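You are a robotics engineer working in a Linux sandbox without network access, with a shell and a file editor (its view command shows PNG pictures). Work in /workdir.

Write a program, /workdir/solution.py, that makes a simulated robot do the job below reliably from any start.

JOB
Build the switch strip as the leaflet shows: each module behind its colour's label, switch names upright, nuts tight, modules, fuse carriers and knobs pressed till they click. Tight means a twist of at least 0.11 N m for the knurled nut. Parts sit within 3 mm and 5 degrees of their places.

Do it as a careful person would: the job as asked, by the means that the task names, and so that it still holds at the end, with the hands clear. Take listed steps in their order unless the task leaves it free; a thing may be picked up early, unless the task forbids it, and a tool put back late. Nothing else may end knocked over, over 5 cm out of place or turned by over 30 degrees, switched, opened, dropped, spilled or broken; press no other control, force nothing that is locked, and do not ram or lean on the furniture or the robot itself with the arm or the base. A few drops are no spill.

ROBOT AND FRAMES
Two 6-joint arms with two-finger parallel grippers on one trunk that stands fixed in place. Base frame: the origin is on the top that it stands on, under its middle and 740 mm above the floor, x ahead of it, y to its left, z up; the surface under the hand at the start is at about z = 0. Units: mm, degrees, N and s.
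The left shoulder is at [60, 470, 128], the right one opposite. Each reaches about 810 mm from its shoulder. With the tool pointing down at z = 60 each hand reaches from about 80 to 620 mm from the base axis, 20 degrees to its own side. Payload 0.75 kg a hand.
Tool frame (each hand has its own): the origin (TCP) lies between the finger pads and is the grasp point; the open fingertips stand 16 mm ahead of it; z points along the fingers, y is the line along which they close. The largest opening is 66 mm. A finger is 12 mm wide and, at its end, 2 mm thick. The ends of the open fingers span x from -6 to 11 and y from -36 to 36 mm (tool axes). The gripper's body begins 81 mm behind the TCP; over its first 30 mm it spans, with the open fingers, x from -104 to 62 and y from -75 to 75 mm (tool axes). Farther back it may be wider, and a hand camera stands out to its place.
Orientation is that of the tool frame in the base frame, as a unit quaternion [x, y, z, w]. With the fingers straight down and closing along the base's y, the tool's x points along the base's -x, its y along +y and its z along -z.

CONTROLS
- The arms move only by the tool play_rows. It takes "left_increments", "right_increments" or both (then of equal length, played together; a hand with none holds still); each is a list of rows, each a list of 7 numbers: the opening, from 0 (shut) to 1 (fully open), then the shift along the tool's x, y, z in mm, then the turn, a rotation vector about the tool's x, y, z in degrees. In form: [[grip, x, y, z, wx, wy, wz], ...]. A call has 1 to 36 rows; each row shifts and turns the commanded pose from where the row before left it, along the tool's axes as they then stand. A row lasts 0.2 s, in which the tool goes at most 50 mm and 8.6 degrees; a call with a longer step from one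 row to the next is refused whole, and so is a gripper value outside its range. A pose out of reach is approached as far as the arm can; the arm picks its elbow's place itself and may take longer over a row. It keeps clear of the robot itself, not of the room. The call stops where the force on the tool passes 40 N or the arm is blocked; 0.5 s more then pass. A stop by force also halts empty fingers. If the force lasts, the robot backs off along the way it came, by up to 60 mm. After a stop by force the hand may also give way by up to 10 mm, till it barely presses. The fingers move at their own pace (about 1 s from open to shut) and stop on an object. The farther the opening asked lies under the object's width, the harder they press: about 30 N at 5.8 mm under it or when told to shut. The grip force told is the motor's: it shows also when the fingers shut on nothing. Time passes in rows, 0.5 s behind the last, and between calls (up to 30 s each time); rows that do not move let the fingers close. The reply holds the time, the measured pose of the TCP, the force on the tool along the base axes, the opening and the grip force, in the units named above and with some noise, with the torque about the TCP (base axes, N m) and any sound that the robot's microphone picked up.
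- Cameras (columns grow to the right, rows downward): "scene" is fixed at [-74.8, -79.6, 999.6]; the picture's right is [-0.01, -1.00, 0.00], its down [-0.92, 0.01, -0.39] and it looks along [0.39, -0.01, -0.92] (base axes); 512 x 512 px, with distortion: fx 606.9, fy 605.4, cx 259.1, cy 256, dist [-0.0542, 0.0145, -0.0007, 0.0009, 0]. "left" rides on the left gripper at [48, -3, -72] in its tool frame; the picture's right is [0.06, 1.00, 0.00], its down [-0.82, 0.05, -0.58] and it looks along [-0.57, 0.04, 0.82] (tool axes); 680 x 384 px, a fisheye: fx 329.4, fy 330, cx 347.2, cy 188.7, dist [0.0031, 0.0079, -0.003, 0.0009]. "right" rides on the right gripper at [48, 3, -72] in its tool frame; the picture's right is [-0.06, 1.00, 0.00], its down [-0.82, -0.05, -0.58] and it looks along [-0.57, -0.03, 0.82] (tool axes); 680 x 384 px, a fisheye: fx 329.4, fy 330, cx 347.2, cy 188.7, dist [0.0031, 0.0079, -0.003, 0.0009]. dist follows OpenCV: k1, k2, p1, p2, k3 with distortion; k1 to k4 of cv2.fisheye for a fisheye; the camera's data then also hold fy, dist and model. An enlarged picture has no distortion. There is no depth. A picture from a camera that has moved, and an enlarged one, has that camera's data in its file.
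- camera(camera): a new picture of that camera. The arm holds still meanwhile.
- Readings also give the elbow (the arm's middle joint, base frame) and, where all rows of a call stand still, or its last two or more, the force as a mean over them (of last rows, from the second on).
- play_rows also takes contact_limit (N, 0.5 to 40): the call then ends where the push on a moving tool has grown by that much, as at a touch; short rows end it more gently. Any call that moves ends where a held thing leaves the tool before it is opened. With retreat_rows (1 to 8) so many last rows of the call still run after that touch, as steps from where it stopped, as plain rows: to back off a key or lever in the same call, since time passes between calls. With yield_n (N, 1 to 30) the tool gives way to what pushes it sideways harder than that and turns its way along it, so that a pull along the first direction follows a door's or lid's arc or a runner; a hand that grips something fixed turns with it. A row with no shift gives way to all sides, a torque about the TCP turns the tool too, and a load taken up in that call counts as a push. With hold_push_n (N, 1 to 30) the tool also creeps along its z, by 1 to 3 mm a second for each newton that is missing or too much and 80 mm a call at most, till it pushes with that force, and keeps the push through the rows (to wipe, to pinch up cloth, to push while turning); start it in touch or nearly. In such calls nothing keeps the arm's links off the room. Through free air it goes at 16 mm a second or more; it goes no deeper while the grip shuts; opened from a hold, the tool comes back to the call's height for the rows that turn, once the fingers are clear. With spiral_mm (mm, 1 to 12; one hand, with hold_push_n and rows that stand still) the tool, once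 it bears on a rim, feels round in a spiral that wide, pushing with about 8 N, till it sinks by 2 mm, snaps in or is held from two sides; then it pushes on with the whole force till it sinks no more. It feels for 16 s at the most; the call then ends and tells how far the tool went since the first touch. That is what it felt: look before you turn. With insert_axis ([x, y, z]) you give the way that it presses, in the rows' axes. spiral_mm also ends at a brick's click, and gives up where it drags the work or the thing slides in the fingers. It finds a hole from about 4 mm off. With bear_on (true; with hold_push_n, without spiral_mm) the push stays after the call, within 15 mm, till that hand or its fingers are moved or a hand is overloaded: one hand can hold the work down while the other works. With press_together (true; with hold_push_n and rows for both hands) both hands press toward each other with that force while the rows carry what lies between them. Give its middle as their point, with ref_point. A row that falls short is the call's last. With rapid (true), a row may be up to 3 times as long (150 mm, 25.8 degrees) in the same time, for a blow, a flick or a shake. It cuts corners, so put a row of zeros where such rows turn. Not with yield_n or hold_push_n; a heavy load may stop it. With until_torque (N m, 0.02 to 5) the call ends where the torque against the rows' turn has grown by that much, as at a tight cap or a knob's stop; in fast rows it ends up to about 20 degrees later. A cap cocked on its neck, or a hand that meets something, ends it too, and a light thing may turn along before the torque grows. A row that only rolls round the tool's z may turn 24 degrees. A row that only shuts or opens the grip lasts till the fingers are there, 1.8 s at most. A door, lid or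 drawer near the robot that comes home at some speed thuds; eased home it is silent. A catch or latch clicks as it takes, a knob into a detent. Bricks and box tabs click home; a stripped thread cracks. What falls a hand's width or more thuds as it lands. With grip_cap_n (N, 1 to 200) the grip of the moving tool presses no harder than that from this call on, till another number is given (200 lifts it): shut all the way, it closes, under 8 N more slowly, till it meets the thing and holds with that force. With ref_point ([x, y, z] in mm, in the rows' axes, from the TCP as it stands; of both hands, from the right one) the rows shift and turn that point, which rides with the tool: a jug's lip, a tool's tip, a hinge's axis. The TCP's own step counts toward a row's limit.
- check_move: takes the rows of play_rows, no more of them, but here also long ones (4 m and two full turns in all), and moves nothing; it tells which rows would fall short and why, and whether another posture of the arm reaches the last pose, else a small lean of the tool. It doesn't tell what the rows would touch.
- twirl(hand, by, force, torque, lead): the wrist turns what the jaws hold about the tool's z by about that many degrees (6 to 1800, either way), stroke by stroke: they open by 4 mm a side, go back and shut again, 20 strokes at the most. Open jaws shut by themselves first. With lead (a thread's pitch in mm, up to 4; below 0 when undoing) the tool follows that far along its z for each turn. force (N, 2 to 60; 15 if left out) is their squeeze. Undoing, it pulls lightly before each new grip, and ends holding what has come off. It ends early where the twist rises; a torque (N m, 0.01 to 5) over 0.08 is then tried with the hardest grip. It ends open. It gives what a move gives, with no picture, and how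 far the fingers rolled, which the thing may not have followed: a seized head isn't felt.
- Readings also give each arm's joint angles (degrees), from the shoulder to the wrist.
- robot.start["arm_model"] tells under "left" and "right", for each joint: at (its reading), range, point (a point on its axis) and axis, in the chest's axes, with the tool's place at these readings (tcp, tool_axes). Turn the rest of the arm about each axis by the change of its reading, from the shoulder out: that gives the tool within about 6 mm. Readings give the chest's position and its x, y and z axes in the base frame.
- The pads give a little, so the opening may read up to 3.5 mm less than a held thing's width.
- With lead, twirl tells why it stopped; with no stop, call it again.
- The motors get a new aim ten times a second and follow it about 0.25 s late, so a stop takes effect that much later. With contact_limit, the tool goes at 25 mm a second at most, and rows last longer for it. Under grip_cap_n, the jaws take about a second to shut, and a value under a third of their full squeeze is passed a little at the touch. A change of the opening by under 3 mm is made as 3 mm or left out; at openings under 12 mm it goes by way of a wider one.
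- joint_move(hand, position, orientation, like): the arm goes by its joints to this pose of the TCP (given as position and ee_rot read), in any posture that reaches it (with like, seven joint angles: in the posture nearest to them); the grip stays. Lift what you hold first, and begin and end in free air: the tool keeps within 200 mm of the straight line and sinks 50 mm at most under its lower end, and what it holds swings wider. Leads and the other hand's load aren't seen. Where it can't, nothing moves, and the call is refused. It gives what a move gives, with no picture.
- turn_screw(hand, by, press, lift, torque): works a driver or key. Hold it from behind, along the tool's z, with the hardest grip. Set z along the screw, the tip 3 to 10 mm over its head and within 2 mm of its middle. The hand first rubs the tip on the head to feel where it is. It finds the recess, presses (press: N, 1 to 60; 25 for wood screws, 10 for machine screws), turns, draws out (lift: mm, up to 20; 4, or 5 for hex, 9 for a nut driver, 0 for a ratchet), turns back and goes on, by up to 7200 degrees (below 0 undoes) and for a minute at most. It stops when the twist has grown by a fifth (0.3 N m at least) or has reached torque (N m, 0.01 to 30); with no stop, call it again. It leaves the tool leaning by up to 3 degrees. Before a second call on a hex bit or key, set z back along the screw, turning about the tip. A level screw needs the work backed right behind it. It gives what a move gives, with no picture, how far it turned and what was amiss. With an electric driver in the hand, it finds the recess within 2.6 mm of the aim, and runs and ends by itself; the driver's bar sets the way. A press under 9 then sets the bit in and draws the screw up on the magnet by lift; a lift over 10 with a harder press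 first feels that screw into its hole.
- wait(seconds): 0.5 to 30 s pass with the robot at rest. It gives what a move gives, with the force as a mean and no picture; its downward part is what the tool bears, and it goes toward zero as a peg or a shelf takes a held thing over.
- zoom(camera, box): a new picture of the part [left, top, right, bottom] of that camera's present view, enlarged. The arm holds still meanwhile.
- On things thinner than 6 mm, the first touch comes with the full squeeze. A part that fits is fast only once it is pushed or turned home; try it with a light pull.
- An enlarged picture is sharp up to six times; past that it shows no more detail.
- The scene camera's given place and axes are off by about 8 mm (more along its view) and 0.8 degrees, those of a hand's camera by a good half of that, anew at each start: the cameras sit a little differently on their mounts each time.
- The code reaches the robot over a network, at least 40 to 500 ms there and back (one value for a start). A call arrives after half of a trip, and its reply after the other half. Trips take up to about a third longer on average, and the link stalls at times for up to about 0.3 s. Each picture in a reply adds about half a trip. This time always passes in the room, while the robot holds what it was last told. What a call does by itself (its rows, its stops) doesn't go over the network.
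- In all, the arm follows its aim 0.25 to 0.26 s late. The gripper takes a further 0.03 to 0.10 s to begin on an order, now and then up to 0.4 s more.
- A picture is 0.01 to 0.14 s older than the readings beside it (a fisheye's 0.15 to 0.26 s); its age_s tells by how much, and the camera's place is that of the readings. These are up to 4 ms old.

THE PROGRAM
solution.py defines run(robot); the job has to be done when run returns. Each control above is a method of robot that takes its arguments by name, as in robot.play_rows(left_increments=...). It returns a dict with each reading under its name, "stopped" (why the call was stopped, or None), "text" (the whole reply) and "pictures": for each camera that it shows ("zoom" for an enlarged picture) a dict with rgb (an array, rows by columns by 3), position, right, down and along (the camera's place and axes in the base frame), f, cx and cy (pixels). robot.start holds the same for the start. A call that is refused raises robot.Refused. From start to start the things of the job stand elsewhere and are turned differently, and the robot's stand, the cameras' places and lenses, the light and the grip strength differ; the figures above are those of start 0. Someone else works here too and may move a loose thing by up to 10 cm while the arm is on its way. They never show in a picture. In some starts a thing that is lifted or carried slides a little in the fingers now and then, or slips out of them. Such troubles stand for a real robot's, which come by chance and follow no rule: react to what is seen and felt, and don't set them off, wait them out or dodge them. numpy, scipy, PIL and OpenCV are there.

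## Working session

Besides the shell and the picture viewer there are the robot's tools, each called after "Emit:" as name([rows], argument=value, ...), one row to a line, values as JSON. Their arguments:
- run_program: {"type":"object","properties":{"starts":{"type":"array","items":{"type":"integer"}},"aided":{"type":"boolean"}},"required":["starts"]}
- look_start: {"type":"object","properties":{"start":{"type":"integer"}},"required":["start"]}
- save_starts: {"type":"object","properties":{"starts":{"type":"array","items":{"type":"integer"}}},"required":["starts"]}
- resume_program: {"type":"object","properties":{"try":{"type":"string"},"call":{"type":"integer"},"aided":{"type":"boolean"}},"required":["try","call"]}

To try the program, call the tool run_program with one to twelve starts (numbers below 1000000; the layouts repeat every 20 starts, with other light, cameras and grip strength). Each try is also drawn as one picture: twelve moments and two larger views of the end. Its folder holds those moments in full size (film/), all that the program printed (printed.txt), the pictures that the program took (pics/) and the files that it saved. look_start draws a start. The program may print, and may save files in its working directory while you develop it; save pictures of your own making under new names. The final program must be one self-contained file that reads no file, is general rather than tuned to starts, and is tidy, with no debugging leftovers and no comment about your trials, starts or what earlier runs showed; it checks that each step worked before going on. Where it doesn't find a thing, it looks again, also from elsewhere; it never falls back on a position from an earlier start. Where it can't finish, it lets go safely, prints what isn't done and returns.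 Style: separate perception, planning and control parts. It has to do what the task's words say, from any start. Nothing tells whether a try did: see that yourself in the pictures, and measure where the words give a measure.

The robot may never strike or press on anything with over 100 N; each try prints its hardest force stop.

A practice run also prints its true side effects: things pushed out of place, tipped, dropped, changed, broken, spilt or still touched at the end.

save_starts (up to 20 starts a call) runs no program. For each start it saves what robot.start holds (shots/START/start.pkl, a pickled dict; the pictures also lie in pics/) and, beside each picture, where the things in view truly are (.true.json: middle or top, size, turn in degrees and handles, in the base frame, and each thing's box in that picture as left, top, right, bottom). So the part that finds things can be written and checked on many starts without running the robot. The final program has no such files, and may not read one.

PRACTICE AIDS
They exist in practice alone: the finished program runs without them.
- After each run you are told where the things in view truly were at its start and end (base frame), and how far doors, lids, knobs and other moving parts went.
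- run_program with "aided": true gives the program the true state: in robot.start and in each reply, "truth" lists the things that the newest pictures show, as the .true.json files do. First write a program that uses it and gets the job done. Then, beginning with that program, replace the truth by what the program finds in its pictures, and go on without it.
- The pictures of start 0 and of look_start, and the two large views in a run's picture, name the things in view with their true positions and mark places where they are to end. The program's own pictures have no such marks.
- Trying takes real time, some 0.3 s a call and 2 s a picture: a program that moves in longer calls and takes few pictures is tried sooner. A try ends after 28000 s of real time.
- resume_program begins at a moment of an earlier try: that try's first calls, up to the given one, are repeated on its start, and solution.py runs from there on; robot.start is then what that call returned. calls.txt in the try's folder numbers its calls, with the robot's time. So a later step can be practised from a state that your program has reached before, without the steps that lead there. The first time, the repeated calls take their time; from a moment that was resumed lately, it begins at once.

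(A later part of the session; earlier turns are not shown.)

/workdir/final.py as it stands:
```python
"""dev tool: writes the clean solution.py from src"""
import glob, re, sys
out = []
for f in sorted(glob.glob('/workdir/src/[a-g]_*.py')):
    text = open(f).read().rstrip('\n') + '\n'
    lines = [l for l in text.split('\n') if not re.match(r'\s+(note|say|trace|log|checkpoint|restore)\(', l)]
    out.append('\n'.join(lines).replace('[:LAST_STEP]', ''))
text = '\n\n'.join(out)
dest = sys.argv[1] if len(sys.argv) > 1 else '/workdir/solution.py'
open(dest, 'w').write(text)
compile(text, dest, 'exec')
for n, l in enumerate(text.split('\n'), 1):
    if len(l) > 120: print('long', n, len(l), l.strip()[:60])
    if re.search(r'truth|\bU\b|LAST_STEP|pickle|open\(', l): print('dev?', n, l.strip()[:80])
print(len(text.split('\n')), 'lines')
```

```bash
cd /workdir && python3 final.py && cp solution.py tmp/solution_066.py && sed -n 1,520p solution.py
```

```text
2447 lines
"""Builds the switch strip that the leaflet shows.

Each arm is first calibrated against the screwed-down frame. The hand cameras then find the parts by
matching solid models to the pictures, and every part goes through the same cycle: look, turn it upright
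or pass it to the other arm if need be, grip, line up by sight, press home, check.

Sections: geometry, the kit, perception, the arm's model, planning, control, the job.
Units are mm, N and radians; a pose is a 4 x 4 matrix in the base frame unless its name says otherwise.
"""
import contextlib
import copy
import itertools
from dataclasses import dataclass, field

import cv2
import numpy as np
from scipy.optimize import linear_sum_assignment
from scipy.spatial import ConvexHull
from scipy.spatial.transform import Rotation


class Interrupted(Exception):
    """A step cannot go on as planned; the job looks again and retries."""


# ======================================================================================================
# Geometry
# ======================================================================================================

DEG = np.pi / 180
MM_AND_DEG = np.array([1, 1, 1, DEG, DEG, DEG])
X, Y, Z = np.eye(3)
DOWN = np.diag([-1.0, 1.0, -1.0])


def turn(vector):
    """Rotation matrix of a rotation vector, or a stack of them."""
    return Rotation.from_rotvec(vector).as_matrix()


def turn_vector(rotation):
    return Rotation.from_matrix(rotation).as_rotvec()


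def about(axis, degrees):
    return turn(np.multiply.outer(degrees, axis) * DEG)


def pose(rotation=np.eye(3), position=(0, 0, 0)):
    rotation, position = np.asarray(rotation), np.asarray(position)
    result = np.zeros(np.broadcast_shapes(rotation.shape[:-2], position.shape[:-1]) + (4, 4))
    result[..., :3, :3], result[..., :3, 3], result[..., 3, 3] = rotation, position, 1
    return result


def shift(x=0.0, y=0.0, z=0.0):
    return pose(position=(x, y, z))


def inverse(frame):
    return pose(frame[:3, :3].T, -frame[:3, :3].T @ frame[:3, 3])


HALF_TURN = pose(about(Z, 180))


def upright(frame):
    return frame[2, 2] > 0.9


def apply(frame, points):
    return np.asarray(points) @ np.swapaxes(frame[..., :3, :3], -1, -2) + (
        frame[:3, 3] if frame.ndim == 2 else frame[..., None, :3, 3])


def offset(frame, other):
    """Shift and turn (six numbers, in the axes of frame) that lead from frame to other."""
    step = inverse(frame) @ other
    return np.r_[step[:3, 3], turn_vector(step[:3, :3])]


def nudge(frame, step):
    return frame @ pose(turn(step[3:]), step[:3])


def between(start, end, count):
    """Poses at even steps on the straight way from start (left out) to end."""
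    share = np.arange(1, count + 1)[:, None] / count
    swing = turn_vector(end[:3, :3] @ start[:3, :3].T)
    return pose(turn(share * swing) @ start[:3, :3], start[:3, 3] + share * (end[:3, 3] - start[:3, 3]))


def heading(frame):
    """Direction of the frame's x axis seen from above, in degrees."""
    return np.arctan2(frame[1, 0], frame[0, 0]) / DEG


def norm(vectors):
    return np.linalg.norm(vectors, axis=-1)


def block(width, length, bottom, top, x=0.0, y=0.0):
    return np.array([[x + i * width / 2, y + j * length / 2, z]
                     for i in (-1, 1) for j in (-1, 1) for z in (bottom, top)])


def rings(*levels, sides=24):
    """Corners of a body of revolution given as (radius, height) pairs."""
    angle = np.arange(sides) * 2 * np.pi / sides
    return np.vstack([np.c_[r * np.cos(angle), r * np.sin(angle), np.full(sides, z)] for r, z in levels])


class Solid:
    """A convex body, less some convex hollows that do not overlap each other."""

    def __init__(self, corners, hollows=(), crease=50):
        self.corners = np.array(corners, float)
        self.hollows = list(hollows)
        hull = ConvexHull(self.corners)
        normals = hull.equations[:, :3]
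        self.planes = np.unique(hull.equations.round(6), axis=0)
        self.edges = []
        for face, (triangle, neighbours) in enumerate(zip(hull.simplices, hull.neighbors)):
            for k, other in enumerate(neighbours):
                flatness = normals[face] @ normals[other]
                if face < other and flatness < 1 - 1e-6:
                    a, b = self.corners[np.delete(triangle, k)]
                    self.edges.append((a, b, normals[face], normals[other], flatness < np.cos(crease * DEG)))
        self.ends = np.array([edge[:2] for edge in self.edges])

    def placed(self, frame):
        """The solid, without its hollows, carried to a pose."""
        moved = copy.copy(self)
        moved.corners, moved.ends, moved.hollows = apply(frame, self.corners), apply(frame, self.ends), []
        moved.planes = self.planes @ inverse(frame)
        return moved

    def grown(self, margin):
        """The solid with its corners pushed outward along each axis."""
        return Solid(self.corners + margin * np.sign(self.corners - self.corners.mean(0)))

    def span(self, eye, rays):
        slope = rays @ self.planes[:, :3].T
        slope = np.where(np.abs(slope) < 1e-9, 1e-9, slope)
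        reach = -(self.planes[:, :3] @ eye + self.planes[:, 3]) / slope
        return np.where(slope < 0, reach, -np.inf).max(1), np.where(slope > 0, reach, np.inf).min(1)

    def crossed(self, eye, rays):
        """Share of each ray from the eye that runs through material."""
        near, far = self.span(eye, rays)
        near, far = np.maximum(near, 0), np.minimum(far, 1)
        share = np.maximum(far - near, 0)
        if share.any():
            for hollow in self.hollows:
                first, last = hollow.span(eye, rays)
                share -= np.maximum(np.minimum(far, last) - np.maximum(near, first), 0)
        return share


def skin(corners, spacing):
    """Points strewn over the surface of the convex body with these corners."""
    points = []
    for triangle in corners[ConvexHull(corners).simplices]:
        count = int(norm(triangle - np.roll(triangle, 1, 0)).max() / spacing) + 1
        shares = np.array([(i, j, count - i - j) for i in range(count + 1) for j in range(count + 1 - i)])
        points.append(shares @ triangle / count)
    points = np.vstack(points)
    return np.vstack([corners, points[np.unique((points / spacing).round(), axis=0, return_index=True)[1]]])


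class Shape:
    """Solids with points strewn along those of their edges that a picture can show."""

    def __init__(self, solids, spacing=1.5, shows=None, markings=()):
        self.solids, self.spacing = solids, spacing
        self.corners = np.vstack([solid.corners for solid in solids])
        self.low, self.high = self.corners.min(0), self.corners.max(0)
        bodies = solids + [hollow for solid in solids for hollow in solid.hollows] + list(markings)
        samples = []
        for a, b, left, right, crease in (edge for body in bodies for edge in body.edges):
            count = max(1, round(norm(b - a) / spacing))
            for share in (np.arange(count) + 0.5) / count:
                point = a + (b - a) * share
                if shows is None or shows(point):
                    samples.append((point, (b - a) / norm(b - a), left, right, crease))
        self.points, self.tangents, self.left, self.right, self.crease = map(np.array, zip(*samples))

    def hides(self, eye, points):
        rays = points - eye
        least = 0.15 / norm(rays)
        return np.any([solid.crossed(eye, rays) > least for solid in self.solids], axis=0)

    def seen_from(self, eye):
        """Indices of the points that lie on a visible crease or outline."""
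        sight = eye - self.points
        outline = ((sight * self.left).sum(1) > 0) != ((sight * self.right).sum(1) > 0)
        index = np.flatnonzero(self.crease | outline)
        return index[~self.hides(eye, self.points[index])]


# ======================================================================================================
# The kit
# ======================================================================================================

POCKETS = (-130, -84, -56, -28, 0, 28, 56, 84, 130)
LEAFLET_COLOURS = ("black", "red", "yellow", "orange", "white", "brown", "blue", "green", "teal")
FRAME_TOP, POCKET_FLOOR, POCKET_PITCH = 30.0, 8.0, 28.0
THREAD_PITCH, THREAD_LENGTH = 0.75, 4.7
NUT_TWIST = 0.135   # N m, with a margin over the 0.11 that counts as tight


def frame_shape():
    pockets = [Solid(block(24.6, 40.6, POCKET_FLOOR, FRAME_TOP, x)) for x in POCKETS]
    contacts = [Solid(block(12, 4, POCKET_FLOOR, POCKET_FLOOR + 0.15, x, y)) for x in POCKETS for y in (-11, 11)]
    return Shape([Solid(block(304, 56, 0, FRAME_TOP), pockets)], 3.0, markings=contacts,
                 shows=lambda p: p[2] > FRAME_TOP - 0.01 or abs(p[2] - POCKET_FLOOR - 0.15) < 0.01)


class FasciaShape(Shape):
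    """A shallow shell with windows. Seen from its face, only the edges of that face stand out."""

    def __init__(self):
        windows = [Solid(block(18.6, 30.6, 10, 13, x)) for x in POCKETS[1:-1]]
        holes = [Solid(block(10.8, 10.8, 10, 13, x)) for x in (POCKETS[0], POCKETS[-1])]
        super().__init__([Solid(block(304, 56, 0, 13), windows + holes + [Solid(block(298, 50, 0, 10))])], 3.0)

    def seen_from(self, eye):
        index = super().seen_from(eye)
        return index[self.points[index, 2] > 12.99] if eye[2] > 0.6 * abs(eye[1]) else index


def chamfered(width, length, height, chamfer):
    return Solid(np.r_[block(width, length, 1.2 * chamfer, height),
                       block(width - 2 * chamfer, length - 2 * chamfer, 0, 0)])


def wall_probes(width, length, z):
    """Points with outward normals on the four walls of a block."""
    shares = (-0.3, -0.1, 0.1, 0.3)
    return ([(side * width / 2, share * length, z, side, 0, 0) for side in (-1, 1) for share in shares]
            + [(share * width, side * length / 2, z, 0, side, 0) for side in (-1, 1) for share in shares])


def top_probes(xs, ys, z):
    return [(x, y, z, 0, 0, 1) for x in xs for y in ys]


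class Kind:
    """A sort of part, standing upright on its origin. All sorts look the same after a half turn about z.

    size is that of the body, which the fingers grip: at the height `collar` to fit it, at `waist` to move it.
    fingertips is the opening with which they press on its top.
    paint lists points (with normals) that show the part's own colour, casing those that are always white.
    """

    def __init__(self, name, size, shape, collar, waist, colours=(), paint=(), casing=(),
                 is_round=False, flat_top=True, fingertips=12.0):
        self.name, self.size, self.shape = name, np.array(size, float), shape
        self.collar, self.waist, self.fingertips = collar, waist, fingertips
        self.colours, self.is_round = colours, is_round
        self.paint, self.casing = (np.array(probes, float).reshape(-1, 6) for probes in (paint, casing))
        self.rests = [np.eye(3), about(Y, 90)] + [about(X, 90)] * (not is_round) + [about(Y, 180)] * flat_top
        self.hull = Solid(shape.corners)
        self.crown = Shape(shape.solids, shape.spacing, shows=lambda p: p[2] > size[2] - 0.7)
        self.skin = skin(shape.corners[ConvexHull(shape.corners).vertices], 9)

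    def middle(self, frame):
        return apply(frame, Z * self.size[2] / 2)

    def resting(self, rotation):
        """The part's pose when it lies turned like that with the middle of its body over the origin."""
        centred = pose(rotation) @ shift(z=-self.size[2] / 2)
        return shift(z=-apply(centred, self.shape.corners)[:, 2].min()) @ centred

    def fallen(self, frame):
        """The part's pose when it has come down from another onto the table, on the side that was lowest."""
        axis = np.abs(frame[2, :3]).argmax()
        righting = Rotation.align_vectors([Z], [frame[:3, axis] * np.sign(frame[2, axis])])[0].as_matrix()
        return shift(*self.middle(frame)[:2]) @ self.resting(righting @ frame[:3, :3])


def module(name, colours, tops, paint, casing=wall_probes(23.7, 39.7, 12) + wall_probes(23.7, 39.7, 24), **more):
    shape = Shape([chamfered(23.7, 39.7, 31.85, 1.3), *tops])
    return Kind(name, (24, 40, 32), shape, 25, 21, colours, paint, casing, fingertips=33.5, **more)


FRAME = frame_shape()
LEAFLET = Shape([Solid([(x, y, z) for x in (-210, 210) for y, z in ((0, 0), (130, 267), (230, 0))])], 4.0,
                shows=lambda p: p[1] < 100)
BEZEL, BEZEL_WALLS = block(17.7, 29.7, 31.85, 35.85), wall_probes(17.7, 29.7, 34.3)
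BEZEL_PAINT = BEZEL_WALLS + top_probes((-7.4, 7.4), (-12, -8, 8, 12), 35.85)
SWITCH = module("switch", ("red", "yellow", "blue", "green"), [Solid(BEZEL), Solid(block(14.5, 26.2, 35.85, 39.2))],
                BEZEL_WALLS + wall_probes(14.5, 26.2, 37) + top_probes((-5, 0, 5), (-11, -2, 2, 11), 39.2))
LAMP = module("pilot lamp", ("white",), [Solid(BEZEL), Solid(rings((6, 35.85), (6, 38.2), (3.6, 40.6)))],
              BEZEL_PAINT, flat_top=False)
HOLDER = module("fuse holder", ("orange", "brown"), [Solid(BEZEL, [Solid(block(11.6, 23.6, 32.2, 35.85))])],
                BEZEL_PAINT)
DIMMER = module("dimmer", ("black", "teal"), [Solid(rings((5, 31.85), (5, 45))), Solid(rings((3, 45), (3, 58.7)))],
                wall_probes(23.7, 39.7, 16) + top_probes((-8, 8), (-16, -10, 10, 16), 31.85), (), flat_top=False)
CARRIER = Kind("fuse carrier", (11, 23, 27.5), Shape([chamfered(10.8, 22.8, 27.4, 0.9)], 1.0), 21, 19,
               ("orange", "brown"), wall_probes(10.8, 22.8, 14) + top_probes((-3, 0, 3), (-9, -7, 7, 9), 27.4)
               + [(x, y, 0, 0, 0, -1) for x in (-2, 2) for y in (-7, -3, 3, 7)])
NUT = Kind("nut", (22.4, 22.4, 10),
           Shape([Solid(rings((11.2, 0), (11.2, 10)), [Solid(rings((5.4, 0), (5.4, 10)))])], 1.0), 3.5, 4.5,
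           ("steel",), top_probes((-6, 6), (-6, 6), 10), is_round=True, flat_top=False)
KNOB = Kind("knob", (26.8, 26.8, 18),
            Shape([Solid(rings((13.4, 0), (13.4, 17), (12, 18), sides=36), crease=25)], 2.0,
                  shows=lambda p: abs(p[2] - 17) > 0.01), 7, 9,
            ("brass",), top_probes((-6, 0, 6), (-6, 0, 6), 18), is_round=True)
FASCIA = Kind("fascia", (304, 56, 13), FasciaShape(), 4, 4, ("brass",),
              top_probes(POCKETS, (-24, 24), 13) + [(x, y, 10, 0, 0, -1) for x in POCKETS for y in (-19, 19)])
SMALL_KINDS = (SWITCH, LAMP, HOLDER, DIMMER, CARRIER, NUT, KNOB)

# Hue (degrees), chroma and greyness of each colour in linear light, with the table top as bright as 1.
PALETTE = {"red": (1, 1.5, 0.2), "orange": (13, 1.7, 0.28), "brown": (16, 0.53, 0.2), "yellow": (37, 1.4, 0.3),
           "green": (134, 0.76, 0.25), "teal": (187, 0.75, 0.13), "blue": (228, 1.35, 0.22),
           "black": (225, 0.03, 0.11), "white": (40, 0.15, 1.7), "steel": (220, 0.1, 1.9), "brass": (38, 1.35, 0.95)}
FRAME_TINT = np.array([0.91, 1.0, 1.13])


@dataclass(eq=False)
class Seat:
    """The place of one part on the strip, and the stages of its way in as heights above that place."""
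    kind: Kind
    colour: str
    x: float
    z: float
    clear: float            # above this it touches nothing
    entry: float            # here it meets the rim of its close fit
    lodged: float           # below this it is in, and may be let go
    height: float = None    # where the part is, once it is in
    fast: bool = False      # whether it has clicked or is tight

    @property
    def filled(self):
        return self.height is not None

    @property
    def place(self):
        return shift(self.x, 0, self.z)

    def __str__(self):
        return f"{self.colour} {self.kind.name} at {self.x:+.0f} mm"


def leaflet_steps(pocket_of):
    """The seats, grouped by the leaflet's steps. pocket_of tells where each colour's label is."""
    def seats(kinds, *heights, colours=None):
        return [Seat(kind, kind.colours[0] if colours else colour, pocket_of[colour], *heights)
                for kind in kinds for colour in colours or kind.colours]

    in_pocket = POCKET_FLOOR, 22, 22, 16
    return [seats([SWITCH], *in_pocket), seats([LAMP, HOLDER], *in_pocket), seats([DIMMER], *in_pocket),
            [Seat(FASCIA, "brass", 0, FRAME_TOP, 29, 13, 2)],
            seats([CARRIER], 27.5, 16.5, 16.5, 11.5) + seats([NUT], 44.5, 22.5, 6.5, 6.5, colours=DIMMER.colours),
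            seats([KNOB], 57, 10, 10, 6.5, colours=DIMMER.colours)]


# The fingers touch only along the edge of their tips; PINCH is the middle between these edges.
PINCH = shift(3.5, 0, 15.8)


def finger(side, opening, margin=0.0):
    """The two convex pieces of the finger on the tool's +y or -y side."""
    def section(z, x_low, x_high, inner, outer):
        return [(x, side * (opening / 2 + y), z) for x in (x_low - margin, x_high + margin)
                for y in (inner - margin, outer + margin)]
    waist = section(-20, -14.5, 15.5, 3.5, 18)
    return [Solid(section(15.8 + margin, -1.5, 8.5, 0, 1.5) + waist),
            Solid(waist + section(-35, -20, 24, 4, 42) + section(-81, -36, 24, 4, 42))]


# ======================================================================================================
# Perception
# ======================================================================================================

NEAREST = 10.0
HUE_BOOST = 2.0


def camera_pose(picture):
    axes = np.array([picture["right"], picture["down"], picture["along"]]).T
    return pose(Rotation.from_matrix(axes).as_matrix(), picture["position"])


def grain_of(image, blur):
    """Direction of a picture's edges, as the cosine and sine of twice its angle, spread by blur."""
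    gx, gy = cv2.Sobel(image, -1, 1, 0, scale=1 / 8), cv2.Sobel(image, -1, 0, 1, scale=1 / 8)
    xx, yy, xy = (gx * gx).sum(2), (gy * gy).sum(2), (gx * gy).sum(2)
    return cv2.GaussianBlur(np.dstack([xx - yy, 2 * xy]) / (xx + yy + 50)[..., None], (0, 0), blur)


@dataclass
class Match:
    """A shape fitted to a picture."""
    seen: np.ndarray          # its pose in the camera's frame
    support: float = 0.0      # share of its visible edge points that lie on an edge of the picture
    count: int = 0            # number of those points
    information: np.ndarray = field(default_factory=lambda: np.eye(6) * 1e-6)

    @property
    def merit(self):
        return (self.support - 0.4) * self.count


class View:
    """An enlarged (pinhole) picture, the true pose of its camera and the solids known to be in the way."""

    def __init__(self, picture, camera, blockers=(), white=np.ones(3)):
        self.camera = camera
        self.focal = picture["f"]
        self.centre = np.array([picture["cx"], picture["cy"]]) - 0.5
        rgb = picture["rgb"].astype(np.float32)
        self.image = cv2.GaussianBlur(rgb, (0, 0), 1.0)
        self.linear = cv2.GaussianBlur((rgb / 255) ** 2.2, (0, 0), 1.0)
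        self.size = np.array(rgb.shape[1::-1])
        self.blocked = np.zeros(rgb.shape[:2], np.uint8)
        self.tint = white
        self.block(blockers)

    def block(self, solids):
        for solid in solids:
            cv2.fillConvexPoly(self.blocked, self.silhouette(solid).round().astype(np.int32), 1)
        self.white = self.tint * np.median(np.append(self.linear[..., 1][self.blocked == 0], 0.4))
        self._grains = {}

    def pixels(self, points):
        """Picture coordinates of points given in the camera's frame."""
        return self.focal * points[..., :2] / np.maximum(points[..., 2:], 1e-3) + self.centre

    def on_plane(self, pixels, height):
        """Where the lines of sight through pixels meet the level plane at a height."""
        pixels = np.asarray(pixels, float)
        rays = np.concatenate([(pixels - self.centre) / self.focal, np.ones(pixels.shape[:-1] + (1,))], -1)
        rays = rays @ self.camera[:3, :3].T
        eye = self.camera[:3, 3]
        return eye + rays * (height - eye[2]) / np.minimum(rays[..., 2:], -1e-3)

    @staticmethod
    def sample(image, pixels):
        flat = pixels.reshape(-1, pixels.shape[-2], 2).astype(np.float32)
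        values = cv2.remap(image, flat, None, cv2.INTER_LINEAR)
        return values.reshape(pixels.shape[:-1] + image.shape[2:])

    def silhouette(self, solid):
        """Outline in the picture of a solid given in the base frame."""
        ends = apply(inverse(self.camera), solid.ends)
        ends = ends[(ends[..., 2] > NEAREST).any(1)]
        if len(ends) == 0:
            return np.full((1, 2), -1, np.float32)
        way = ends[:, ::-1] - ends
        ends = ends + way * (np.maximum(NEAREST - ends[..., 2:], 0) / np.maximum(way[..., 2:], 1e-9))
        return cv2.convexHull(self.pixels(ends.reshape(-1, 3)).astype(np.float32))[:, 0]

    def shows(self, points, border=4):
        """Which points (camera frame) lie in the picture and clear of the blockers."""
        pixels = self.pixels(points)
        free = (pixels > border).all(1) & (pixels < self.size - 1 - border).all(1) & (points[:, 2] > NEAREST)
        columns, rows = pixels[free].round().astype(int).T
        free[free] = self.blocked[rows, columns] == 0
        return free

    def footprint(self):
        """Corners of the stretch of table that the picture shows from not too flat an angle."""
        corners = self.on_plane(self.size * np.array([(0, 0), (0, 1), (1, 0), (1, 1)]), 0)[:, :2]
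        eye, radius = self.camera[:2, 3], 0.9 * self.camera[2, 3]
        return np.maximum(corners.min(0), eye - radius), np.minimum(corners.max(0), eye + radius)

    def edge_points(self, shape, seen):
        """The shape's visible edge points: their indices, pixels and the edges' normals in the picture."""
        index = shape.seen_from(inverse(seen)[:3, 3])
        index = index[self.shows(apply(seen, shape.points[index]))]
        points = apply(seen, shape.points[index])
        pixels = self.pixels(points)
        along = self.pixels(points + 0.1 * shape.tangents[index] @ seen[:3, :3].T) - pixels
        broadside = norm(along) > 0.02 * self.focal / points[:, 2]
        along = along[broadside] / norm(along[broadside])[:, None]
        return index[broadside], pixels[broadside], along[:, ::-1] * (-1, 1)

    def _slopes(self, image, pixels, normals, steps):
        line = pixels[:, None] + normals[:, None] * steps[..., None]
        side = normals[:, None, ::-1] * (1.5, -1.5)
        profile = sum(self.sample(image, line + k * side) for k in (-1, 0, 1))
        return norm(profile[:, 2:] - profile[:, :-2]) / 6

    def nearest_edges(self, pixels, normals, reach):
        """Distance along each normal to the likeliest edge within reach, and that edge's strength."""
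        def summit(a, b, c):
            return np.clip(0.5 * (a - c) / np.minimum(a - 2 * b + c, -1e-6), -1, 1)

        steps = np.arange(-reach - 2, reach + 3)
        slope = self._slopes(self.image, pixels, normals, steps)
        inner, steps = slope[:, 1:-1], steps[2:-2]
        merit = np.where((inner >= slope[:, :-2]) & (inner > slope[:, 2:]), np.minimum(inner, 12 + 0.1 * inner), 0)
        merit = merit * np.exp(-0.5 * (steps / (0.6 * reach)) ** 2)
        rows, best = np.arange(len(pixels)), merit.argmax(1)
        distance = steps[best] + summit(*(slope[rows, best + k] for k in range(3)))
        if reach <= 3:
            # A lens blurs light, not pixel values: only in linear light does an edge keep its place.
            fine = self._slopes(self.linear, pixels, normals, distance[:, None] + np.arange(-2, 3))
            distance = distance + summit(*np.log(fine + 1e-6).T)
        return distance, np.where(merit.max(1) > 0, inner[rows, best], 0)

    def fit(self, shape, seen, spread, reaches=(10, 7, 5, 3, 2, 2), prior=None):
        """Draws a shape onto the picture's edges. spread: how far (mm, degrees; along and about the shape's
        axes) it is expected to lie from prior, which is where it starts unless given."""
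        prior = seen if prior is None else prior
        stiffness = (spread * MM_AND_DEG) ** -2
        for reach in reaches:
            index, pixels, normals = self.edge_points(shape, seen)
            if len(index) < 12:
                return Match(seen)
            distance, strength = self.nearest_edges(pixels, normals, reach)
            targets, own = pixels + normals * distance[:, None], shape.points[index]
            trust = np.clip((strength - 1.5) / 6, 0, 1)
            for tolerance in (0.5, 0.3, 0.2):
                points = apply(seen, own)
                misses = ((targets - self.pixels(points)) * normals).sum(1)
                pull = np.c_[normals, -(normals * points[:, :2]).sum(1) / points[:, 2]] * self.focal / points[:, 2:]
                pull = pull @ seen[:3, :3]
```

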